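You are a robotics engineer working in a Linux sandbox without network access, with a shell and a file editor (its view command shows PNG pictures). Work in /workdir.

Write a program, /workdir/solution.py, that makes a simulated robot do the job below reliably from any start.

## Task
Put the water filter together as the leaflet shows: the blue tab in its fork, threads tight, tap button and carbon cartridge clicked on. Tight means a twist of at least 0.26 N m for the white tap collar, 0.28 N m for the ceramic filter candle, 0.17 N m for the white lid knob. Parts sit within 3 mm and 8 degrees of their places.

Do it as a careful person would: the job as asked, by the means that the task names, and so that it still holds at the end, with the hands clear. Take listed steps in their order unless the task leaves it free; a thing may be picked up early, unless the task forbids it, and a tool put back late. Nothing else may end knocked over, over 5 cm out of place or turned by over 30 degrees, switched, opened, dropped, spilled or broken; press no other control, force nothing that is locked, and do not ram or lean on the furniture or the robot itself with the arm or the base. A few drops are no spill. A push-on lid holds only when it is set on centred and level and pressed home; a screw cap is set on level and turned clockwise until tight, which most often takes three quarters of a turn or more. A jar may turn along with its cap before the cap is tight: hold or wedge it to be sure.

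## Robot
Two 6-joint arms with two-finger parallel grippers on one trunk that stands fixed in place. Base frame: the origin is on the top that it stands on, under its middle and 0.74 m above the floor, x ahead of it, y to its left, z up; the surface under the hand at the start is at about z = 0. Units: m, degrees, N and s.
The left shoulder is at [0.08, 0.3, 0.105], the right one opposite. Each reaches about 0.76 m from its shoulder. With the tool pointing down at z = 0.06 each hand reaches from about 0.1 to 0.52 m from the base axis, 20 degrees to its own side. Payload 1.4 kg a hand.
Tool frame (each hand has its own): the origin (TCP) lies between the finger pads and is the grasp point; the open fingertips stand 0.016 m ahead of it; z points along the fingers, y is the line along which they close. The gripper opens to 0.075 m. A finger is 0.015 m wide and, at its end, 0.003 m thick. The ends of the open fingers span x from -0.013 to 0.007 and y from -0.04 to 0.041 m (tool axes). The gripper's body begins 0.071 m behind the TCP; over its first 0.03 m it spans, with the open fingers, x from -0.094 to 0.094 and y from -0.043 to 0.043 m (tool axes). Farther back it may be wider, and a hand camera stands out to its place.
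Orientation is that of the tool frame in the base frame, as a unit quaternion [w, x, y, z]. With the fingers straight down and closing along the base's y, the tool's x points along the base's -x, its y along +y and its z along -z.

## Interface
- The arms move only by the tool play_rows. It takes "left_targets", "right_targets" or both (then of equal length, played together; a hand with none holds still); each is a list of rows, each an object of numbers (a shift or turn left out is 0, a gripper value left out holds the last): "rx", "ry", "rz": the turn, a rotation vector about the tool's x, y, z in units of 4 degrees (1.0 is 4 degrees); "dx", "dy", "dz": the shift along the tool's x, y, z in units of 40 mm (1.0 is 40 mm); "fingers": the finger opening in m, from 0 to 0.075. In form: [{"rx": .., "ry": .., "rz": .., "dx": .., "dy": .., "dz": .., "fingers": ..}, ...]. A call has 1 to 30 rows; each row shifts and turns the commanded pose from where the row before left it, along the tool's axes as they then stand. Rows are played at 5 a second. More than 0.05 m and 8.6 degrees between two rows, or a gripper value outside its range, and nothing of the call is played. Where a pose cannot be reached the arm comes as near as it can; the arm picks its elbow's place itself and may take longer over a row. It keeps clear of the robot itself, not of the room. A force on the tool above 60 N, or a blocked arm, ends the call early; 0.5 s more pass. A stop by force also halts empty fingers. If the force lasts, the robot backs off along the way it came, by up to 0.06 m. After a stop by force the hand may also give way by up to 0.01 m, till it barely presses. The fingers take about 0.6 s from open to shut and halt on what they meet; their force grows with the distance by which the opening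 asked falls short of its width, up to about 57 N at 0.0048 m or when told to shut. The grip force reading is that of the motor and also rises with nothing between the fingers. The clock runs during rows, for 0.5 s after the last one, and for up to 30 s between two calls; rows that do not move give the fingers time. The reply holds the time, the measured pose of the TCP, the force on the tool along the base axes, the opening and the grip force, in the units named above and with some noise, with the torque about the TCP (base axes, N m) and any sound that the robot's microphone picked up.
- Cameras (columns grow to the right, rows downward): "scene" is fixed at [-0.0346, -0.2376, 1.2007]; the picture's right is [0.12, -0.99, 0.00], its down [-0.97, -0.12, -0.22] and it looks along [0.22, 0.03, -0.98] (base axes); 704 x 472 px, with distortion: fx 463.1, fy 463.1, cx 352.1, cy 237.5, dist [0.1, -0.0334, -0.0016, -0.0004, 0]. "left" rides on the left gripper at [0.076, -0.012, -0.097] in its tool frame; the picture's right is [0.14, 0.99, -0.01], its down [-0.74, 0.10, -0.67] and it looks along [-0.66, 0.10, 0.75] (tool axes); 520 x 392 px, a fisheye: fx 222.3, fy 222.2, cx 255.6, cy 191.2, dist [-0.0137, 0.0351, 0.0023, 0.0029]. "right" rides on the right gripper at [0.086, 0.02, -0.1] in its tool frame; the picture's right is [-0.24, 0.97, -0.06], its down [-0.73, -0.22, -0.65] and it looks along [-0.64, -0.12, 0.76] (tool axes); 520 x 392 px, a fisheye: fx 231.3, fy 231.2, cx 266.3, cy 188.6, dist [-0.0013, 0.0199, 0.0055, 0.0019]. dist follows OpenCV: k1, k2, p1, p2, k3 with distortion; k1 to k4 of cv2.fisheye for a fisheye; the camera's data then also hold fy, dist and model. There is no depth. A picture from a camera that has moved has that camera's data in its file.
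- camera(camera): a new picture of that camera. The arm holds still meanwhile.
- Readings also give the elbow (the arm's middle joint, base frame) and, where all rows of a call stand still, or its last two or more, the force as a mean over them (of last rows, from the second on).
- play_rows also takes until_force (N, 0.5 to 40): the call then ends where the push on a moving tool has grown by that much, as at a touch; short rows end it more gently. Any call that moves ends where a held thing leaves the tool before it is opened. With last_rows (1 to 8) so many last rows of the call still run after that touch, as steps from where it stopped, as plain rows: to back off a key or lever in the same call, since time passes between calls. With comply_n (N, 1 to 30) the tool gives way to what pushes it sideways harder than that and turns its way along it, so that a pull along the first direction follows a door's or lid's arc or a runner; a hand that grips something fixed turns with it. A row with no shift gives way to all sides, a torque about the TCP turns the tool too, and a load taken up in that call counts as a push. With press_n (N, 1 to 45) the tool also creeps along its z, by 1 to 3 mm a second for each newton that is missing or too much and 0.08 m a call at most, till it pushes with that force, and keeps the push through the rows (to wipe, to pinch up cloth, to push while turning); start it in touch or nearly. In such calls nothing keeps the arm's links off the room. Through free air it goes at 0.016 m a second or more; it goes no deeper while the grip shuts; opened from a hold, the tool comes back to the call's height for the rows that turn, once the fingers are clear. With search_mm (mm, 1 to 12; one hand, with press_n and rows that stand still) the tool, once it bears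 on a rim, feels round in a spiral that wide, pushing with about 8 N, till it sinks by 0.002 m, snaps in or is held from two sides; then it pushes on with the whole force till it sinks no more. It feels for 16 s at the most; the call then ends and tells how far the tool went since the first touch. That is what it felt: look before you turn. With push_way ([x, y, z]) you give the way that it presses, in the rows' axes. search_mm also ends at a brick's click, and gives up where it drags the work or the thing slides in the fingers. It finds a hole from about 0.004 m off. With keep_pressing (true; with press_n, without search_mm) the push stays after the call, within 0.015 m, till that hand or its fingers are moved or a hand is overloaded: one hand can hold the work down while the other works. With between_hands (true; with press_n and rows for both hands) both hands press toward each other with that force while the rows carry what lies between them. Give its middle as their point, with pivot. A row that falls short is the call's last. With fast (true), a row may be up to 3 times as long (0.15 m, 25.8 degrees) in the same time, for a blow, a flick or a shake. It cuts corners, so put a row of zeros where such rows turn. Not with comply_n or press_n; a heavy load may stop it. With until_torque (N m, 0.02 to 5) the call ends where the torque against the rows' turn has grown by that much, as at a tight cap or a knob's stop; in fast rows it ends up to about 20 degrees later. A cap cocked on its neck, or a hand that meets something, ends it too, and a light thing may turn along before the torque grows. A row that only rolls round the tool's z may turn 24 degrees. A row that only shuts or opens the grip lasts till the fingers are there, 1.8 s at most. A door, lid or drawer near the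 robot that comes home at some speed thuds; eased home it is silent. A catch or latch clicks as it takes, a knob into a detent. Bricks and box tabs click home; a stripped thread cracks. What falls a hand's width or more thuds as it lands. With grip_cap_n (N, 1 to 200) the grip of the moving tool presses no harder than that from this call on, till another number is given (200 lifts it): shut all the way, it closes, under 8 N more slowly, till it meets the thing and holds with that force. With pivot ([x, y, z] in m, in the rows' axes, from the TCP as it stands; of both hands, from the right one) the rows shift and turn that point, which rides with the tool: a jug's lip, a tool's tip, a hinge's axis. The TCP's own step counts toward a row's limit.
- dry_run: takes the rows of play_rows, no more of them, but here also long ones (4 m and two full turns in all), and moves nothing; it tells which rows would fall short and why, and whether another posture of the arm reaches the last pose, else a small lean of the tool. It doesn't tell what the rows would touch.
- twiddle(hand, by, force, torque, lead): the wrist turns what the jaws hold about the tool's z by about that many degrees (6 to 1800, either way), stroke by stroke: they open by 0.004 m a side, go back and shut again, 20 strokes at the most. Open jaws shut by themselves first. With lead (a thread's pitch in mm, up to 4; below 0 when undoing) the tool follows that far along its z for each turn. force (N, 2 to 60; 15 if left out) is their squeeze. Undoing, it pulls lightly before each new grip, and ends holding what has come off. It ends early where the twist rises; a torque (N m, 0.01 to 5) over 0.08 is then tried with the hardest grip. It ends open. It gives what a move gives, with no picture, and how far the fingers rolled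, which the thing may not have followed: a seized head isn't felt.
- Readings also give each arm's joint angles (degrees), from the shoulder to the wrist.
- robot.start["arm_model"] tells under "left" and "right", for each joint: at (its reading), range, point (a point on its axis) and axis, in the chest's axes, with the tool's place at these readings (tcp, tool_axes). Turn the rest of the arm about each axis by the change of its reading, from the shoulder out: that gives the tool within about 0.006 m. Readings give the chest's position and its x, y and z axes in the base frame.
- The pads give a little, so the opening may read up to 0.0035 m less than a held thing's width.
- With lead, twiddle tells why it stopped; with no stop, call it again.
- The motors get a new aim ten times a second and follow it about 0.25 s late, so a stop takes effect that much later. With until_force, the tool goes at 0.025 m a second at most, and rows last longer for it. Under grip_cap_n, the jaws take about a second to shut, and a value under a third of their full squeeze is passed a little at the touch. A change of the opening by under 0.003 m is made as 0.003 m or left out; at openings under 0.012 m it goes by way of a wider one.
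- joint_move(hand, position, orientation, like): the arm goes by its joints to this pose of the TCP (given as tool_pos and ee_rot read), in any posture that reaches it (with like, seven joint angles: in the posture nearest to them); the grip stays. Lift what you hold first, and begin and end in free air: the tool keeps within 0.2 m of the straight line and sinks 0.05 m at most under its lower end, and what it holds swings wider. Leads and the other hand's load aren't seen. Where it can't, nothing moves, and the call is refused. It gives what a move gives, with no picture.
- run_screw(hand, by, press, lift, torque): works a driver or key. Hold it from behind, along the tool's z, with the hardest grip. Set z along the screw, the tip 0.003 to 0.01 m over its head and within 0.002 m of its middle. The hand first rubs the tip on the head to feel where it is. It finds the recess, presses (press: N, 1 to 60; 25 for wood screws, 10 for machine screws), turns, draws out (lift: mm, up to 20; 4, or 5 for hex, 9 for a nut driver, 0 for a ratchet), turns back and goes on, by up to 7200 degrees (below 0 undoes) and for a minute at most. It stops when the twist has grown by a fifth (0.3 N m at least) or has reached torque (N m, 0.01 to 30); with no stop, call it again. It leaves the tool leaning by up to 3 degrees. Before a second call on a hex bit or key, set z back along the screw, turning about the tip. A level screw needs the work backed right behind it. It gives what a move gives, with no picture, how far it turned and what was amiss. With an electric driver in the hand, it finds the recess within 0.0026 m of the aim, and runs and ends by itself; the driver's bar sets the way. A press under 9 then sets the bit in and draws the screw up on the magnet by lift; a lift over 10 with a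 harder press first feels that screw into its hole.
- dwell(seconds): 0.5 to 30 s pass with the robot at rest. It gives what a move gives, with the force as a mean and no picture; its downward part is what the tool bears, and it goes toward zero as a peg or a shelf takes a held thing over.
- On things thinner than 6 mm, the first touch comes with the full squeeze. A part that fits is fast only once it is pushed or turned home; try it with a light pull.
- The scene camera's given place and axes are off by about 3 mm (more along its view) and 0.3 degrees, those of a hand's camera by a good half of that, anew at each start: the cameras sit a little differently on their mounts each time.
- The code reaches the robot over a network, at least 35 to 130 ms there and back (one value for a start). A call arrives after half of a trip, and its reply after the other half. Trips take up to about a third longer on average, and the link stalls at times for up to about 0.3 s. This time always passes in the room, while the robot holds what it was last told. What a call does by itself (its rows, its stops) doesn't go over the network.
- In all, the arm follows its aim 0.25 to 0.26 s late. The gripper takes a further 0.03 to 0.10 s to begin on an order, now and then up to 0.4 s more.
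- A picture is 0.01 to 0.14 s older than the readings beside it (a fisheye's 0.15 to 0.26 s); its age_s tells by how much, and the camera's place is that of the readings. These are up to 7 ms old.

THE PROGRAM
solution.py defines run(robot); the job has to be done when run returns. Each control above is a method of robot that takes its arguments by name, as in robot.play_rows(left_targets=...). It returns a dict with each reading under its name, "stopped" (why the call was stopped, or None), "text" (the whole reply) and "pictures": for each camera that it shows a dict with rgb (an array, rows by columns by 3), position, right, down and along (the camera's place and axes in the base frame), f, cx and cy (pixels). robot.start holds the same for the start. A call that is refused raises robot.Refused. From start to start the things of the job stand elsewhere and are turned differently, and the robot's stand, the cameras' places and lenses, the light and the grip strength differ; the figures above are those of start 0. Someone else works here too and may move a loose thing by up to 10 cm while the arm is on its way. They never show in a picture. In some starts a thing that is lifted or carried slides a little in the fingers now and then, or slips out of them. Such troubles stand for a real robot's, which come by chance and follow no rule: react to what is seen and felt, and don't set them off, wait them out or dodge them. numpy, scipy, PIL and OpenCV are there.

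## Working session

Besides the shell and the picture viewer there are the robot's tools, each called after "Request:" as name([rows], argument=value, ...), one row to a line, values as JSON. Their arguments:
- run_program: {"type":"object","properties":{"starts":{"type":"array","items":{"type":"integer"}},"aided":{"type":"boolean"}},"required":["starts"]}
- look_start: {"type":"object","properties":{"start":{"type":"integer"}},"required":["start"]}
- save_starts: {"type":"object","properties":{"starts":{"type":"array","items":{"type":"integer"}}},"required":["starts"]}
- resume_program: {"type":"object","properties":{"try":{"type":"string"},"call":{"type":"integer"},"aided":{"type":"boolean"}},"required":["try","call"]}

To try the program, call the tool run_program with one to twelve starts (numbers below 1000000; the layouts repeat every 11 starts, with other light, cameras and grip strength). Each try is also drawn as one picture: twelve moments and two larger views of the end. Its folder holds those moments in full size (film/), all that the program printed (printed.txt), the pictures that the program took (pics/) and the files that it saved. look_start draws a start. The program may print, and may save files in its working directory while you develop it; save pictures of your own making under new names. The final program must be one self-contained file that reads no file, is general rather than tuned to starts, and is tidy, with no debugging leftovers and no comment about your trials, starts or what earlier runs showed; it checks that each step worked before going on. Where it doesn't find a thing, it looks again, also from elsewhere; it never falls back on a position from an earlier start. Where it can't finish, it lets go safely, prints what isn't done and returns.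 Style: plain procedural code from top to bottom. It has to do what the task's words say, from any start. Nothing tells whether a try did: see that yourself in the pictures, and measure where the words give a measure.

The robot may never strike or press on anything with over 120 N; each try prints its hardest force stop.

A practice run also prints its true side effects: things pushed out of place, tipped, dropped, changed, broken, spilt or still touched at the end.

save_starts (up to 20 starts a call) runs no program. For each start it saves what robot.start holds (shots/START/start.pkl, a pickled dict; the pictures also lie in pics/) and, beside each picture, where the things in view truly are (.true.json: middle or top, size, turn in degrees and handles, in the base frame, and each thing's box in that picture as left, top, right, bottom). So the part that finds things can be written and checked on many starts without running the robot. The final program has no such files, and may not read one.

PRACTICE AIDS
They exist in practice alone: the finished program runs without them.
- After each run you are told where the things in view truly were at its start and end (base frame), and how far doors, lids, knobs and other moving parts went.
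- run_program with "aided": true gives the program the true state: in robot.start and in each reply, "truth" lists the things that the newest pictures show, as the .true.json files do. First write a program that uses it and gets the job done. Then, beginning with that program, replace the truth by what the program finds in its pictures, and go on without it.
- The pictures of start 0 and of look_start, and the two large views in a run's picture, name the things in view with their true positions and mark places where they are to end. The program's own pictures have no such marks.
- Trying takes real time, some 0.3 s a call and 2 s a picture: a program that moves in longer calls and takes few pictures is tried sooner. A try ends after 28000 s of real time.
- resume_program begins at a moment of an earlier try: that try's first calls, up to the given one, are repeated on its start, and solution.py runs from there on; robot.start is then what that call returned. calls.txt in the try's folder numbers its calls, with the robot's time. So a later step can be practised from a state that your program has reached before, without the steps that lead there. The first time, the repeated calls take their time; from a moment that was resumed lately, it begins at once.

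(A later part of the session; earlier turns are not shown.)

```bash
cd /workdir && cat src/h_scene.py src/i_search.py
```

```text
# ---------------------------------------------------------------- finding the things on the table

# Colours against the table's: brightness, red against blue, green, and roughness; and how far each may be off.
PLAIN = np.array([(-0.05, -0.01, 0.0, 0), (0.3, 0.08, 0.04, 9)])
WHITE = np.array([(0.2, 0.03, 0.0, 0), (0.22, 0.07, 0.04, 9)])
GREY = np.array([(-0.53, -0.07, 0.0, 0), (0.28, 0.09, 0.04, 9)])
MOTTLED = np.array([(-0.65, -0.04, 0.0, 0.42), (0.7, 0.1, 0.04, 0.12)])
BLACK = np.array([(-1.25, -0.12, 0.0, 0), (0.3, 0.12, 0.05, 9)])
HOLE = np.array([(-1.6, -0.2, 0.0, 0), (0.55, 0.3, 0.12, 9)])
BLUE = np.array([(-0.47, -0.96, -0.06, 0), (0.35, 0.25, 0.12, 9)])
MESH = np.array([(-0.42, -0.44, -0.03, 0), (0.4, 0.2, 0.06, 9)])
GLASS = np.array([(-0.15, -0.15, 0.01, 0), (0.25, 0.12, 0.05, 9)])
RED = np.array([(-0.55, 0.42, -0.12, 0), (0.3, 0.22, 0.07, 9)])
CLAY = np.array([(0.12, 0.27, 0.02, 0), (0.25, 0.1, 0.04, 9)])
# For each kind: how many there are, the least agreement of its edges and of its colours, its circles
# (radius, height) that show from above, and circles of colour. The kinds that are hardest to mistake come first.
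MARKS = {
    "lid": (1, 0.4, 0.45, [(86.8, 10)], [(35, 18, BLUE), (72, 14, BLUE)]),
    "deck": (1, 0.35, 0.6, [(79.9, 18.4), (87, 10)], [(25, 18.4, WHITE), (65, 18.4, WHITE)]),
    "base": (1, 0.42, 0.5, [(84.1, 44.9), (32, 51.3), (83.8, 120.3)], [(82, 85, GLASS)]),
    "tank": (1, 0.42, 0.5, [(83.4, 116.4), (83.4, 0)], [(82, 58, GLASS)]),
    "sleeve": (3, 0.5, 0.65, [(22.9, 69), (20.2, 69)], [(7, 69, HOLE), (21.5, 69, MESH)]),
    "washer": (3, 0.6, 0.65, [(16.8, 3), (5.9, 3)], [(11.5, 4.5, BLACK), (1, 2, GREY), (24, 0, PLAIN)]),
    "seal": (1, 0.45, 0.65, [(14.9, 3), (10.8, 3)], [(12.8, 4.6, RED), (22, 0, PLAIN)]),
    "button": (1, 0.65, 0.65, [(13.4, 14.6)], [(2, 18, BLUE), (8, 17, BLUE), (28, 0, PLAIN)]),
    "candle": (3, 0.3, 0.55, [], [(4, 37, CLAY), (14, 28, CLAY), (58, 0, PLAIN)]),
    "collar": (1, 0.65, 0.65, [(15.8, 20.3), (5.2, 20.3)], [(11, 20.3, WHITE), (1, 20.3, HOLE)]),
    "mineral": (1, 0.55, 0.65, [(27.3, 30.6), (12.4, 38)], [(20, 30.6, WHITE), (5, 39.3, WHITE)]),
    "knob": (1, 0.6, 0.65, [(17.3, 24.8)], [(2, 28.5, WHITE), (7, 28, WHITE), (12, 27, WHITE), (34, 0, PLAIN)]),
    "carbon": (1, 0.22, 0.6, [(26.8, 28.4)], [(8, 29.6, MOTTLED), (20, 29.6, MOTTLED), (40, 20, PLAIN)]),
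    "spindle": (1, 0.2, 0.65, [(9.3, 38)], [(0, 14, GREY), (0, 26, GREY), (5, 38, GREY), (0, 52, GREY), (19, 30, PLAIN)]),
}


def silhouette(view, shape, margin=2):
    """The pixels that the shape covers."""
    mask = np.zeros_like(view.valid)
    for body in shape:
        points = apply(inv(view.pose) @ body["pose"], body["points"])
        if points[:, 2].min() > 5:
            cv2.fillConvexPoly(mask, cv2.convexHull(to_pixels(view, points).clip(-999, 1999).astype(np.int32)), 1)
    return ndimage.binary_dilation(mask, iterations=margin)


def cover(view, shape):
    """Leaves out what the shape hides."""
    view.valid[silhouette(view, [body for body in shape if not body["clear"]])] = 0
    view.field *= view.valid[..., None]


def from_above(view, image, height=0):
    """The image laid on the table's map, as if all in it were at this height."""
    height = 4 * round(height / 4)
    if height not in view.levels:
        view.levels[height] = to_pixels(view, apply(inv(view.pose), MAP + (height + cell.errors[TABLE]) * UP))
    return sample(image, view.levels[height])


def overview(view):
    """Readies a view for searching: leaves out the robot and takes the colours against the table's."""
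    view.levels = {}
    cover(view, arm_shape(cell.arms[0]) + arm_shape(cell.arms[1]) + STAND)
    view.unhidden = view.valid.copy()
    worktop = (from_above(view, view.valid) > 0) & (np.abs(MAP[..., :2] - (320, 0)) < (300, 650)).all(-1)
    columns, rows = view.levels[0][worktop][::7].T.astype(int)
    v, u = (np.indices(view.valid.shape).T - (rows.mean(), columns.mean())).T.clip(-0.55 * view.f, 0.55 * view.f) / view.f
    terms, shades = np.stack([u * 0 + 1, u, v, u * u, u * v, v * v], -1), np.log(view.rgb + 0.02)
    factors = np.r_[[np.median(shades[rows, columns], 0)], np.zeros((5, 3))]
    for within in (0.3, 0.2, 0.15, 0.1):
        plain = np.abs(shades[rows, columns] - terms[rows, columns] @ factors - within / 4).max(1) < within
        some = terms[rows[plain], columns[plain]]
        factors = np.linalg.solve(some.T @ some + np.diag([1e-6, 1, 1, 3, 3, 3]), some.T @ shades[rows[plain], columns[plain]])
    rgb = view.rgb / np.exp(terms @ factors)
    grey = rgb.mean(2) + 0.15
    bright = np.log(grey - 0.05) - 0.08
    rough = np.sqrt(np.abs(ndimage.gaussian_filter(bright ** 2, 2.5) - ndimage.gaussian_filter(bright, 2.5) ** 2))
    view.tone = np.float32(np.stack([bright, (rgb[..., 0] - rgb[..., 2]) / grey, (rgb[..., 1] - rgb.mean(2)) / grey, rough], -1))
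    sharp = gradients(np.float32(rgb))[0] > 0.07 ** 2
    view.busy = sharp | (np.abs(ndimage.gaussian_filter(view.tone[..., :3], (1, 1, 0)) - (-0.3, -0.03, 0)) > (0.5, 0.15, 0.07)).any(-1)
    return view


def like(tones, valid, colour):
    """How well the tones agree with the colour, from 0 to 1."""
    return np.float32(np.where(valid, np.exp(-0.25 * (((tones - colour[0]) / colour[1]) ** 2).sum(-1)), 0.4))


def ring_means(image, radius):
    """The image's mean on a circle round each place of the map; of an edge field, what runs along the circle."""
    count = int(radius / PITCH) + 3
    offsets = PITCH * (np.arange(-count, count + 1)[:, None] * 1j + np.arange(-count, count + 1))
    ring = np.exp(-0.5 * ((np.abs(offsets) - radius) / 1.2) ** 2)
    if image.ndim == 2:
        return cv2.filter2D(image, -1, ring / ring.sum())
    kernel = ring / ring.sum() * np.exp(2j * np.angle(offsets))
    return cv2.filter2D(image[..., 0], -1, kernel.real) + cv2.filter2D(image[..., 1], -1, kernel.imag)


def likeness(view, kind, size):
    """For each place of the map, how much it looks like a thing of this kind."""
    rings, colours = MARKS[kind][3:]
    edges = [ring_means(edge_field(from_above(view, view.image, z), from_above(view, view.valid, z), view.noise), r * size)
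             for r, z in rings]
    shades = [ring_means(from_above(view, like(view.tone, view.valid, colour), z), r * size) for r, z, colour in colours]
    return 1.5 * np.abs(np.prod(shades, 0)) ** (1 / len(shades)) + sum(edges) / max(len(edges), 1)


def colour_match(view, kind, pose):
    """How well the colours agree with a thing of this kind at the pose, or at each of a stack."""
    marks = [(circle(radius, height, 12), colour) for radius, height, colour in MARKS[kind][4]]
    if kind == "candle":
        marks = [(np.array([(-10, y, z) for y in across for z in along]), colour) for across, along, colour
                 in (((-11, 0, 11), (20, 32, 44, 56, 68), CLAY), ((-7, 7), (7, 84), WHITE))]
    if kind == "deck":
        marks.append((circle(5, 12, 4) + (99, 0, 0), BLUE))
    spots = [(to_pixels(view, apply(inv(view.pose) @ pose, points)), colour) for points, colour in marks]
    shades = [like(sample(view.tone, at), sample(view.valid, at), colour).mean(-1) for at, colour in spots]
    return np.prod(shades, 0) ** (1 / len(shades))


def candidates(view, kind):
    """The places that look most like a thing of this kind: each the agreement of edges and colours, and the pose."""
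    shape, alike, found = SHAPES[kind], likeness(view, kind, cell.size), []
    best = alike.max()
    while len(found) < 5 and alike.max() > best - 0.6:
        place = MAP[np.unravel_index(alike.argmax(), alike.shape)]
        alike[norm(MAP - place) < 1.3 * shape[0]["high"][0] + 12] = -9
        poses = resting(kind, place + cell.errors[TABLE] * UP, np.arange(0.0, 360.0, 5.0), 90 * (kind == "candle"))
        spread = np.eye(6)[:, (0, 1, 5)] * (2.5, 2.5, 3)
        if kind == "candle":
            poses = np.concatenate([shift(x, y) @ poses[:36] for x in range(-18, 19, 4) for y in range(-18, 19, 4)])
            pose = poses[colour_match(view, kind, poses).argmax()]
            poses, spread = (pose, turned_round(kind, pose) @ shift(z=5)), np.eye(6)[:, (1, 2, 3)] * (3, 4, 5)
        elif kind == "deck":
            poses = poses[[colour_match(view, kind, poses).argmax()]]
        elif kind == "base":
            poses = poses[np.argsort([agreement(view, visible_edges(view, shape[2:], pose, []), pose) for pose in poses])[-3:]]
        else:
            poses, spread = poses[:1], spread[:, :2]
        fitted = max((fit(view, shape, pose, spread, []) for pose in poses), key=lambda fitted: fitted.score)
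        found.append((fitted.score, colour_match(view, kind, fitted.pose), fitted.pose))
    return found


def size_seen(views):
    """The size of the parts against their shapes, from the large round ones."""
    sizes = np.arange(0.82, 1.13, 0.02)
    merits = [sum(likeness(view, kind, size).max() for kind in ("lid", "tank") for view in views) for size in sizes]
    return np.average(sizes, weights=np.exp(15 / len(views) * (np.array(merits) - max(merits))))


def footprint(thing):
    return place_of(thing.kind, thing.pose)[:2], thing.shape[0]["high"][0] * size_of(thing.pose)


def apart(kind, pose):
    """Whether a thing of this kind has room at the pose, beside, on or in the known ones."""
    place, radius = place_of(kind, pose), SHAPES[kind][0]["high"][0] * cell.size
    inside = apply(pose, circle(0.7 * radius, SHAPES[kind][0]["high"][2] / 2, 12))
    if cell.fitted and (distances(placed(cell.built, cell.base.pose), inside) < -1).mean() > 0.5:
        return False
    return all(norm(place[:2] - footprint(it)[0]) > 0.8 * (radius + footprint(it)[1])
               or radius < 60 < footprint(it)[1] and (it.kind == "tank" or place[2] > cell.errors[TABLE] + 6) for it in standing())


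def find_thing(views, kind):
    """The likeliest further thing of this kind that shows in the views, or None."""
    found = sorted((each for view in views for each in candidates(view, kind)), key=lambda each: -each[0] - each[1])
    for score, colour, pose in found:
        place = place_of(kind, pose)
        new = all(norm(place[:2] - footprint(it)[0]) > 12 for it in cell.mistaken if it.kind == kind)
        if score > MARKS[kind][1] and colour > MARKS[kind][2] and new and apart(kind, pose) and distances(cell.clutter[1:], place) > 0:
            return new_thing(kind, pose)


def missing(kind):
    return MARKS[kind][0] - cell.fitted.count(kind) - sum(it.kind == kind for it in cell.things)


def find_things(views):
    """Adds the missing things that show in the views, and maps what else stands on the table."""
    cell.size, cell.clutter = cell.size or size_seen(views[-1:]), []
    for thing in standing():
        cover(views[-1], placed(thing.shape, thing.pose))
    for kinds in (list(MARKS)[:4], list(MARKS)[4:]):
        for kind in kinds:
            while missing(kind) > 0 and kind not in cell.toppled and (thing := find_thing(views, kind)):
                cell.things.append(thing)
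                for view in views:
                    cover(view, placed(thing.shape, thing.pose))
        map_clutter(views)


def map_clutter(views):
    """Maps what is not bare table in any view that shows it: low things, and large bright ones that stand tall."""
    def morphed(area, operation, width):
        disc = cv2.getStructuringElement(cv2.MORPH_ELLIPSE, (int(width / PITCH) | 1,) * 2)
        return cv2.morphologyEx(np.uint8(area), operation, disc) > 0

    known = sum((placed(thing.shape, thing.pose) for thing in standing()), [])
    seen, bare, bright = (np.zeros(MAP.shape[:2], bool) for _ in range(3))
    for view in views:
        shows = from_above(view, view.valid * ~silhouette(view, known, 4)) > 0
        busy = shows & (from_above(view, np.uint8(view.busy)) > 0)
        bright |= busy & (from_above(view, view.tone)[..., 0] > 0)
        seen, bare = seen | shows, bare | shows & ~morphed(busy, cv2.MORPH_CLOSE, 18)
    low = morphed(morphed(seen & ~bare, cv2.MORPH_OPEN, 16), cv2.MORPH_ERODE, 6)
    tall = morphed(bright & ~bare & (MAP[..., 0] > 450), cv2.MORPH_CLOSE, 60)
    tall &= morphed(morphed(tall, cv2.MORPH_OPEN, 110), cv2.MORPH_DILATE, 50)
    cell.clutter = [heap(low, 45), heap(tall, 290, 0.2)]
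    cell.bare = ~low & ~tall & (from_above(views[0], np.ones_like(views[0].valid)) > 0)


def scene_view():
    picture = cell.robot.camera(camera="scene")["pictures"]["scene"]
    return overview(prepare(picture))


def changed(view):
    """The pixels in which a scene view differs from the first one."""
    ratio = np.log(view.rgb + 0.2) - np.log(cell.first_view.rgb + 0.2)
    return norm(ndimage.gaussian_filter(ratio - np.median(ratio, (0, 1)), (1, 1, 0))) > 0.12


def still_there(view, thing):
    """Whether the thing shows where it was, or cannot be seen there."""
    area = silhouette(view, placed(thing.shape, thing.pose))
    if (view.valid[area] == 0).mean() > 0.3 or (changed(view) | cell.first_view.valid)[area & (view.valid > 0)].mean() < 0.1:
        return True
    found = fit(view, thing.shape, thing.pose, np.r_[thing.pose[:2, :3].T, np.zeros((3, 2))] * 3, [])
    edges, colours = MARKS[thing.kind][1:3]
    return found.score > 0.85 * edges and colour_match(view, thing.kind, found.pose) > 0.9 * colours


def survey(kinds, views=()):
    """Looks over the table with the arms swung aside, drops the things that are gone and finds the missing ones.
    While one of these kinds is missing it looks again, with the arms elsewhere. Gives the views."""
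    views = list(views)
    for heading, out, height in ((105, 270, 250), (135, 400, 260), (35, 270, 250)):
        for arm in cell.arms:
            if heading > 105:
                travel(arm, arm.foot @ spin("z", heading * arm.side) @ tool_at((270, 0, 250), 0, 40))
            travel(arm, arm.foot @ spin("z", heading * arm.side) @ tool_at((out, 0, height), 0, 40))
        views.append(scene_view())
        if heading == 105:
            cell.first_view = cell.first_view or views[-1]
            kept = [arm.load for arm in cell.arms] + [find_base(views[-1])] if cell.base else []
            cell.things = [it for it in cell.things if any(it is each for each in kept) or still_there(views[-1], it)]
        find_things(views)
        if not any(missing(kind) for kind in set(kinds) - cell.toppled):
            break
    cell.base = next((thing for thing in cell.things if thing.kind == "base"), None)
    loosen(BASE, [8, 8, 2])
    return views


def find_base(view):
    """Finds the filter again if it has been moved, and leaves it out of the view. Gives it, unless it is still bare."""
    base = cell.base
    if cell.fitted or cell.loose:
        near, far = (fit(view, base.shape, base.pose, np.eye(6)[:, (0, 1, 5)] * spread, []) for spread in ((7, 7, 1), (45, 45, 8)))
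        base.pose = far.pose if far.score > near.score + 0.08 else base.pose
        cover(view, placed(base.shape, base.pose))
        return base


# ---------------------------------------------------------------- searching for a part that has gone astray

def grounded(places):
    """The places at the height where a thing would come to rest: on the table or on a wide part."""
    heights = np.full(places.shape[:-1], cell.errors[TABLE])
    for body in sum((placed(thing.shape, thing.pose) for thing in standing()), []):
        if "corners" in body and body["high"][0] > 60 and not body["clear"]:
            size, top = size_of(body["pose"]), body["corners"][:body["corners"][:, 0].argmax() + 1]
            radii = norm(places[..., :2] - body["pose"][:2, 3]) / size
            level = body["pose"][2, 3] + size * np.interp(np.maximum(radii, 35), top[:, 0], top[:, 1])
            heights = np.where(radii < 82, np.maximum(heights, level), heights)
    return places * (1, 1, 0) + heights[..., None] * UP


def novelty(view):
    """For each pixel of a scene view, how much it speaks for a stray part: most where something new shows,
    less where the first view was hidden, little where this one is."""
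    first = cell.first_view
    small = sum((placed(thing.shape, thing.pose) for thing in standing() if thing.shape[0]["high"][0] < 60), [])
    vacated = ndimage.binary_dilation(view.valid > first.valid, iterations=3)
    comparable = (view.unhidden & first.unhidden > 0) & (view.valid == first.valid) & ~vacated
    new = changed(view) & comparable & ~silhouette(view, placed(cell.built[:1] + cell.built[2:], cell.base.pose))
    cases = [silhouette(view, small), new & ndimage.binary_dilation(view.busy, iterations=2), view.busy & vacated & (view.valid > 0),
             new | view.busy | (view.valid == 0)]
    return np.select(cases, np.float32([0, 1, 0.6, 0.1]))


def likely_places(view, signs):
    """The places where a stray part may be; first those with the most signs of it, and near the last part seen."""
    places = grounded(MAP[::2, ::2].reshape(-1, 3))
    pixels = to_pixels(view, apply(inv(view.pose), places + 6 * UP)).reshape(-1, len(MAP[0, ::2]), 2)
    chance = sample(ndimage.gaussian_filter(signs, 4), pixels).ravel()
    able = (chance > 0.05) & (distances(STAND + cell.clutter[1:], places + 6 * UP) > 5) & (places[:, 0] > 0)
    merit = np.where(able, 900 * np.minimum(chance, 0.4 + 0.3 * chance) - norm(places - cell.last_seen), -np.inf)
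    found = []
    while merit.max() > -np.inf and len(found) < 70:
        found.append(places[merit.argmax()])
        merit[norm(places - found[-1]) < 40] = -np.inf
    return np.array(found)


def look_at(place):
    """A view of the place from the hand that gets a good one, or None."""
    tools = np.concatenate([tool_at(place, TURNS[::2], tilt) @ shift(z=-back) for tilt in (-20, 0, 20, 40) for back in (70, 130, 220)])
    around, found = obstacles(), []
    for arm in cell.arms:
        cameras = (tools @ arm.mount)[:, :3, 3]
        merit = merits(arm, tools, (0,), 75, around) - 0.04 * norm((cameras - place) * (2, 2, 1)) - 100 * bool(arm.load)
        merit -= 8 * sum(hidden(around, cameras, place + corner, 999) for corner in circle(12, 10, 3))
        found.append((merit.max(), arm, tools[merit.argmax()]))
    merit, arm, tool = max(found, key=lambda each: each[0])
    if merit > -10:
        park(other(arm))
        travel(arm, tool, 75)
        return snap(arm)


def examine(view, thing, place, doubt):
    """The best fit of the thing near the place, whichever way it rests there; or None.
    A fit counts less if it lies far off or is mostly hidden."""
    screen, fits = screen_for(view, thing), []
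    for angle in LEANS.get(thing.kind, (0,)):
        turnable = angle % 180 or thing.kind == "deck"
        for turn in range(0, 360, 20 if turnable else 360):
            pose = resting(thing.kind, place, turn, angle)
            slopes = slopes_of(lambda v: offset_of(inv(pose) @ resting(thing.kind, place + (*v[:2], 0), turn + v[2], angle)), np.zeros(3))
            found = fit(view, thing.shape, pose, slopes * (doubt, doubt, 7 if turnable else 0.01), screen)
            showing, whole = (len(visible_edges(view, thing.shape, found.pose, before)[0]) for before in (screen, []))
            found.score = found.score * min(2 * showing / whole, 1) - 0.007 * found.values @ found.values
            fits += [found] if coloured(view, thing.kind, found.pose, screen) else []
    return max(fits, key=lambda found: found.score, default=None)


def search(kind, scene):
    """Looks for a part of this kind with the hands' cameras, at the places that the scene view leaves in doubt."""
    thing, signs, most = new_thing(kind, None), novelty(scene), LEAST + 0.08
    places = likely_places(scene, signs)

    def merit(found):
        if not (found and apart(kind, found.pose)):
            return 0
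        return found.score + 0.2 * sample(signs, to_pixels(scene, apply(inv(scene.pose) @ found.pose, skin(thing.shape)))[None]).mean()

    for _ in range(12):
        if most > GOOD or not len(places):
            break
        view, near = look_at(places[0]), norm(places - places[0]) < 75
        for place in places[near] if view else ():
            if most < GOOD and merit(found := examine(view, thing, place, 11)) > most - 0.05:
                place = grounded(place_of(kind, found.pose))
                if merit(found := (nearer := look_at(place)) and examine(nearer, thing, place, 5)) > most:
                    thing.pose, most = found.pose, merit(found)
        places = places[~near]
    cell.things += [thing] * (thing.pose is not None)
```

```bash
cd /workdir && cat dev/sp.py && cat src/i_plan.py
```

```text
exec(open('/workdir/dev/ex.py').read().split("if __name__=='__main__':\n  R=")[0])
def getview(r,call):
    state(r+'/'+os.path.basename(sorted(glob.glob(f'/workdir/runs/{r}/s*.pkl'))[0]))
    F=pickle.load(open(f'/workdir/runs/{r}/fits.pkl','rb'));PP=[p for p in pics(r) if '/000_' not in p]
    f=[f for f in F if f['call']==call and f['who']=='examine'][0]
    v=prepare(pic(PP[f['pic']-1]));v.pose=f['cam'];cell.size=size_of(f['pose']);return v,f
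def crop(v,c,items=(),r=45,size=360):
    c=to_pixels(v,apply(inv(v.pose),c));z=size/2/r
    M=np.array([[-z,0,z*c[0]+size/2],[0,-z,z*c[1]+size/2]]) if v.model=='fisheye' else np.array([[z,0,-z*c[0]+size/2],[0,z,-z*c[1]+size/2]])
    im=cv2.warpAffine(np.clip(v.rgb*190,0,255).astype(np.uint8),M,(size,size),flags=cv2.INTER_CUBIC)
    for Q,e in items:
        for u in project(v,Q,e[0],e[1])[0]@M[:,:2].T+M[:,2]: cv2.circle(im,tuple(np.round(np.clip(u,-999,999)*8).astype(int).tolist()),8,(255,0,0),-1,cv2.LINE_AA,3)
    return im
if __name__=='__main__':
    A=[];B=[]
    for r,c,p in(('060_start6',133,(208,0)),('060_start6',143,(208,0)),('060_start8',106,(312,150)),('060_start3',214,(491,-445))):
        v,f=getview(r,c);screen_for=lambda *a:f['screen'];pl=np.r_[p,cell.errors[TABLE]]
        x=examine(v,new_thing('spindle',f['pose']),pl,10);print(x.score,x.values,lean(x.pose),place_of('spindle',x.pose))
        A.append(crop(v,pl,r=60));B.append(crop(v,pl,[(x.pose,visible_edges(v,SHAPES['spindle'],x.pose,f['screen']))],r=60))
    cv2.imwrite('/tmp/v.jpg',np.vstack([np.hstack(A),np.hstack(B)])[:,:,::-1])


# ---------------------------------------------------------------- choosing an arm and a grasp

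def part(seat, rim, caught, height, depth, width, tilts, squeeze, aside=0.0):
    """seat: its height in the filter; rim: the height that it has to clear on its way down; caught: it has gone
    in when it is this near its seat. The fingers pinch it at this height, depth beyond the tool's point, where it
    has this width, with this squeeze, so far aside of its axis; tilts: the hand's least, best and greatest tilt."""
    return SimpleNamespace(seat=seat, rim=rim, caught=caught, height=height, depth=depth, width=width, squeeze=squeeze,
                           tilts=np.arange(tilts[0], tilts[2] + 1.0, 4), tilt=tilts[1], aside=aside, flat=height < 5)


PARTS = {
    "seal": part(71.5, 88.7, 17, 4.3, 13, 29.8, (4, 20, 40), 8),
    "spindle": part(53.2, 88.7, 28, 52, 10.5, 9.6, (0, 20, 52), 25),
    "collar": part(77.8, 113.4, 16.3, 11, 10, 31.6, (0, 20, 40), 40),
    "button": part(104, 113.4, 7, 8, 10, 26.8, (0, 20, 40), 40),
    "mineral": part(46.5, 51.3, 2.7, 36, 11, 24.8, (-8, 10, 32), 30),
    "carbon": part(76.6, 85.8, 11.5, 18, 7, 53.6, (-8, 10, 32), 40),
    "deck": part(112.9, 127.5, 2.5, 33, 6, 16.8, (12, 30, 60), 57),
    "washer": part(132.2, 152, 11, 4.3, 13, 33.6, (8, 25, 44), 7),
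    "candle": part(138, 154.2, 13, 55, 4, 37.4, (58, 64, 86), 40),
    "candle's top": part(138, 231, 0, 90, 8, 28.4, (20, 45, 68), 57),
    "sleeve": part(131.3, 231, 70, 55, 6, 45.8, (32, 45, 68), 8),
    "base's wall": part(0, 119.6, 0, 110, 7, 1.8, (8, 40, 76), 30, 82.9),
    "tank": part(125.2, 231, 2.7, 107, 7, 2.1, (36, 55, 72), 57, 82.3),
    "lid": part(234.7, 241.6, 2.7, 29, 10, 23, (24, 40, 60), 57),
    "knob": part(269.8, 281.2, 11, 21, 8, 34.6, (28, 45, 60), 40),
}
TURNS = np.arange(-180.0, 180.0, 10.0)
ROLLS = np.array([0.0, -12, 12, -24, 24])  # the turns of a grasp round a part that lies
HOVER = 36.0  # the hand looks at a thing from this far above its grasp


def grasp_of(kind, pose, turn, tilt, way=0):
    """The tool pose for this grasp; a stack of them for an array of turns.
    way: how the hand is turned against a part that does not stand; 180 takes the other side of a wall."""
    spec = PARTS[kind]
    height = spec.height + np.clip(tilt - 48, 0, 7) * (kind in ("deck", "lid"))  # keeps the camera off the table
    pinch = pose @ shift(z=height) @ spin("x", 0 if spec.aside else way) @ spin("z", turn)
    pinch = pinch @ shift(y=-spec.aside if way else spec.aside) @ grow(1 / size_of(pose))
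    toward_corner = -2 if kind == "spindle" else 0.35 * spec.depth * np.clip(tilt / (45 if spec.flat else 15), -1, 1)
    hand = pinch @ spin("y", -tilt) @ DOWN @ shift(-toward_corner, 0, -spec.depth)
    hand[..., :3, 3] -= lies(pose) * np.abs(turn)[..., None] * (16 - spec.depth) / 38 * hand[..., :3, 2]
    return hand


def open_width(kind, way=0):
    return min(PARTS[kind].width * cell.size + (30 if way % 180 else 16), 75.0)


def merits(arm, tools, lifts, opening, around):
    """How good each tool pose is, reached from so far above; -inf where it does not do."""
    joints = np.array([joints_for(arm, shift(z=lift) @ tools) for lift in lifts])
    margin = joint_margin(joints).min(0)
    able, gap = margin > 2, np.full(margin.shape, ROOM)
    for level in joints:
        if able.any():
            gap[able] = np.minimum(gap[able], clearance(arm, level[able], opening, around))
            able &= gap > 1.5
    merit = np.minimum(gap, 12) + 0.6 * np.minimum(margin, 14) - 0.025 * norm(joints[0, ..., 4:] - (90, 0))
    for posture, within, cost in arm.shunned:
        merit -= np.where(np.abs(joints[0] - posture).max(-1) < within, cost, 0)
    return np.where(able, merit, -np.inf)


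def stroke_merits(merit):
    """For each turn (last axis), how good the clockwise stroke that begins there is, and how far it can go."""
    following = np.minimum.accumulate([np.roll(merit, k, -1) for k in range(13)])
    worth = np.moveaxis(np.minimum(following, 3 * following - 26), 0, -1)[..., 3:] + 1.2 * np.arange(3, 13) - 12
    return worth.max(-1), 10.0 * (worth.argmax(-1) + 3)


def grasps(thing, pose, lifts, tilts, ways, turns):
    """The merits of the grasps of the thing at this pose, by arm, way, tilt and turn."""
    around, found = obstacles(thing), []
    for way in ways:
        tools = np.array([grasp_of(thing.kind, pose, turns, tilt, way) for tilt in tilts])
        found.append([merits(arm, tools, lifts, open_width(thing.kind, way), around) - 5 * bool(way % 180) for arm in cell.arms])
    return np.swapaxes(found, 0, 1) - 0.15 * np.abs(turns) * lies(pose)


def choices(kind, pose, seated=False):
    """The tilts, ways and turns with which a part may be picked up; fewer if it is to be seated with that grasp."""
    spec, stands = PARTS[kind], lean(pose) < 45
    if stands:
        return spec.tilts if seated else np.r_[-40.0:48:4, 48:65:2], (0, 180) if spec.aside else (0,), TURNS
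    if seated:
        return np.arange(max(spec.tilts[0], 46), 87, 4), (0,), ROLLS
    if lies(pose):
        return np.r_[40.0:58:3, 58:125:6, 128:141:3], (0, 180, 24, -24, 156, 204), ROLLS
    return np.r_[-44.0:-24:3, 10, 25:47:3], (180,), TURNS


def pick_lifts(kind, pose):
    """The heights above its grasp at which the hand has to be clear; the fingertips may touch what the part rests on."""
    return 6 * (place_of(kind, pose)[2] > cell.errors[TABLE] + 6), HOVER


def planner(thing, pick, put, seated):
    """A function that gives the best plan to carry the thing with one grasp from the pose pick to the pose put.
    With seated, put is the thing's seat and the function takes another pose like pick; else one like put."""
    spec, (tilts, ways, pick_turns) = PARTS[thing.kind], choices(thing.kind, pick, seated)
    put_turns, ways = (ROLLS[:1], ways) if lies(put) else (TURNS, ways[:2])
    top = (spec.rim - spec.seat) * cell.size + 14
    lifts = (top, top + 10) if thing.kind == "seal" else (3, top / 2, top)  # the seal is let go on top of the neck
    at_known = (grasps(thing, put, lifts, tilts, ways, put_turns) if seated
                else grasps(thing, pick, pick_lifts(thing.kind, pick), tilts, ways, pick_turns))
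    at_known, strokes = stroke_merits(at_known) if seated and thing.kind in TWISTS else (at_known, None)
    able = at_known > -np.inf
    some = np.ix_((0, 1), able.any((0, 2, 3)), able.any((0, 1, 3)))
    ways, tilts, at_known = np.array(ways)[some[1].ravel()], tilts[some[2].ravel()], at_known[some]

    def plan(pose):
        at_pose = grasps(thing, pose, pick_lifts(thing.kind, pose), tilts, ways, pick_turns if seated else put_turns)
        picks, puts = (at_pose, at_known) if seated else (at_known, at_pose)
        picks, puts = picks[..., :, None], puts[..., None, :]
        merit = np.minimum(picks, puts) + 0.2 * picks + 0.5 * puts - 0.12 * np.abs(tilts - spec.tilt)[:, None, None].clip(0, 40)
        if thing.kind == "deck":
            merit = np.where(np.eye(len(TURNS), dtype=bool), merit, -np.inf)
        arm, way, tilt, i, j = np.unravel_index(merit.argmax(), merit.shape)
        if merit.max() > -np.inf:
            return SimpleNamespace(arm=cell.arms[arm], way=ways[way], tilt=tilts[tilt], pick=pick_turns[i], put=put_turns[j],
                                   stroke=strokes is not None and strokes[some][arm, way, tilt, j], merit=merit.max())

    return plan if able.any() else lambda pose: None


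def free_places(thing, angle=None, away_from=()):
    """Poses on the bare table where the thing could be set down, leaning by the angle or as it does now:
    between the arms, or away from these things."""
    if angle is None:
        angle = min(LEANS.get(thing.kind, (0,)), key=lambda angle: abs(angle - lean(thing.pose)))
    radius, _, height = thing.shape[0]["high"]
    radius = (np.hypot(radius, height / 2) if angle % 180 else 100 if thing.kind == "deck" else radius) * cell.size
    bare = cv2.distanceTransform(np.uint8(cell.bare), cv2.DIST_L2, 5)[::10, ::10] * PITCH
    places = MAP[::10, ::10] + cell.errors[TABLE] * UP
    others = [it for it in cell.things if it is not thing]
    gaps = [norm(places[..., :2] - footprint(it)[0]) - footprint(it)[1] - 30 * (lies(it.pose) or it is cell.base) for it in others]
    room = np.min([bare] + gaps + [distances(STAND, places + 20 * UP, 200.0)], 0) - radius
    reach = np.max([norm(places - arm.foot[:3, 3]) for arm in cell.arms], 0)
    reach = -np.min([norm(places - it.pose[:3, 3]) for it in away_from], 0).clip(0, 400) if away_from else reach
    merit = np.where((room > 14) & (places[..., 0] > 120), np.minimum(room, 60) - 0.3 * reach, -np.inf)
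    while merit.max() > -np.inf:
        place = places[np.unravel_index(merit.argmax(), merit.shape)]
        merit[norm(places - place) < 55] = -np.inf
        for turn in range(0, 360, 45) if angle % 180 or thing.kind == "deck" else (0,):
            yield resting(thing.kind, place, turn, angle)


def stopovers(thing, goal, angle):
    """Ways to the goal by a place where the thing is set down, leaning by the angle or as it does now:
    each its merit, the thing, the first plan and that place. For a part on its head, the first plan is enough."""
    best = -np.inf
    for count, pose in enumerate(free_places(thing, angle)):
        if not count:
            from_here, to_goal = planner(thing, thing.pose, pose, False), planner(thing, pose, goal, True)
        first = from_here(pose)
        second = first and (to_goal(pose) or lean(thing.pose) > 135 and SimpleNamespace(merit=0))
        if second:
            merit = 0.6 * min(first.merit, second.merit) + 0.2 * (first.merit + second.merit) - 8
            best = max(best, merit)
            yield merit, thing, first, pose
        if count > 200 or best + count / 6 > 20:
            break


def clearing(thing):
    """The move of a neighbour that is in the way of the hand: that neighbour, the plan and its new place; or None."""
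    def ease():
        return max(grasps(thing, thing.pose, pick_lifts(thing.kind, thing.pose), *choices(thing.kind, thing.pose)).max(), 0)

    hindered, others = ease(), [it for it in cell.things if it is not thing and it is not cell.base and not it.stopovers]
    for neighbour in sorted(others, key=lambda it: norm(footprint(it)[0] - footprint(thing)[0]) - footprint(it)[1])[:4]:
        cell.things.remove(neighbour)
        helps = ease() > hindered + 4
        cell.things.append(neighbour)
        from_here = helps and planner(neighbour, neighbour.pose, neighbour.pose, False)
        for pose in free_places(neighbour, None, (thing, cell.base)) if helps else ():
            if (plan := from_here(pose)) and plan.merit > 20:
                return neighbour, plan, pose


def next_carry(kind, goal):
    """The best next move to get a part of this kind to the goal: a thing, and the plan and the stopover if there are any.
    Parts that are hard to get at are fetched out first, while the filter is still low."""
    ways = []
    for thing in [thing for thing in cell.things if thing.kind == kind]:
        if lies(thing.pose) and PARTS[kind].flat:
            continue
        plan = lean(thing.pose) < 135 and planner(thing, thing.pose, goal, True)(thing.pose)
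        options = [(plan.merit, thing, plan, None)] if plan else []
        if thing.stopovers < 4 and not (plan and plan.merit > 15):
            stand_up = lies(thing.pose) and kind not in ("spindle", "candle")
            options += stopovers(thing, goal, 104) if lean(thing.pose) > 135 else stopovers(thing, goal, 0) if stand_up else []
            options += [] if options and lean(thing.pose) > 135 else stopovers(thing, goal, None)
        if all(way[2].merit < 8 for way in options) and (way := clearing(thing)):
            return way
        ways += sorted(options, key=lambda way: way[0])[-1:]
    if not ways:
        return thing, None, None
    return max(ways, key=lambda way: way[0] + 100 * (way[3] is not None and way[2].merit < 18))[1:]


def best_drag(thing):
    """The best way to drag a small part into the open with shut fingers on its top: the arm, the tool's pose
    against the part's place, and the shift; or None."""
    around, points, place = obstacles(thing), apply(thing.pose, skin(thing.shape)), place_of(thing.kind, thing.pose)
    hands = np.concatenate([tool_at((points[:, 2].max() - place[2] - 3) * UP, TURNS[::2], tilt) @ spin("z", roll) @ shift(-4, 0, -16)
                            for tilt in (5, 20, 35, 50, 65) for roll in (0, -45, 45, -90, 90)])

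    def room(way):
        across = 0.5 * abs(way @ thing.pose[:3, 2]) * PARTS[thing.kind].flat  # a ring on its edge is tipped over
        nearer = -0.1 * max(norm(place + way - arm.foot[:3, 3]) for arm in cell.arms)
        return sum(distances(around, points + share * way).min() for share in (0.15, 0.3, 0.5, 1)) + across + nearer

    found = []
    for way in sorted(circle(55, 0, 24), key=room)[-9:]:
        for arm in cell.arms:
            merit = np.min([merits(arm, shift(*place + share * way) @ hands, (2, 20), 0, around) for share in (0, 0.5, 1)], 0)
            merit += 0.15 * room(way) - 8 * hands[:, 2, 2]
            found.append((merit.max(), arm, hands[merit.argmax()], way))
    merit, *best = max(found, key=lambda each: each[0])
    return best if merit > -np.inf and thing.shape[0]["high"][0] < 60 else None


def best_hand(tools, tilts, lifts, opening, strokes):
    """The best arm, tilt and turn for work at the tool poses tools(turn, tilt), and how far it can turn from there."""
    found, around = [], obstacles(cell.base) + placed(cell.built, cell.base.pose)
    for arm in cell.arms:
        near = norm(true_tool(arm)[:3, 3] - tools(0, tilts[0])[:3, 3]) < 120
        merit = merits(arm, np.array([tools(TURNS, tilt) for tilt in tilts]), lifts, opening, around)
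        merit, stroke = stroke_merits(merit) if strokes else (merit, np.zeros(merit.shape))
        merit += 5 * near - 0.1 * np.abs(np.array(tilts) - 20)[:, None]
        i, j = np.unravel_index(merit.argmax(), merit.shape)
        found.append((merit[i, j], arm, tilts[i], TURNS[j], stroke[i, j]))
    best = max(found, key=lambda each: each[0])
    if best[0] == -np.inf:
        raise Trouble("no hand gets there")
    return best[1:]


def seat_of(kind, stud=0):
    """Where a part belongs, in the base's axes."""
    if kind in ("seal", "spindle", "collar", "button"):
        return shift(0, TAP_Y, PARTS[kind].seat)
    if kind in ("washer", "candle", "sleeve"):
        return shift(*cell.studs[stud], PARTS[kind].seat)
    return shift(z=PARTS[kind].seat)
```

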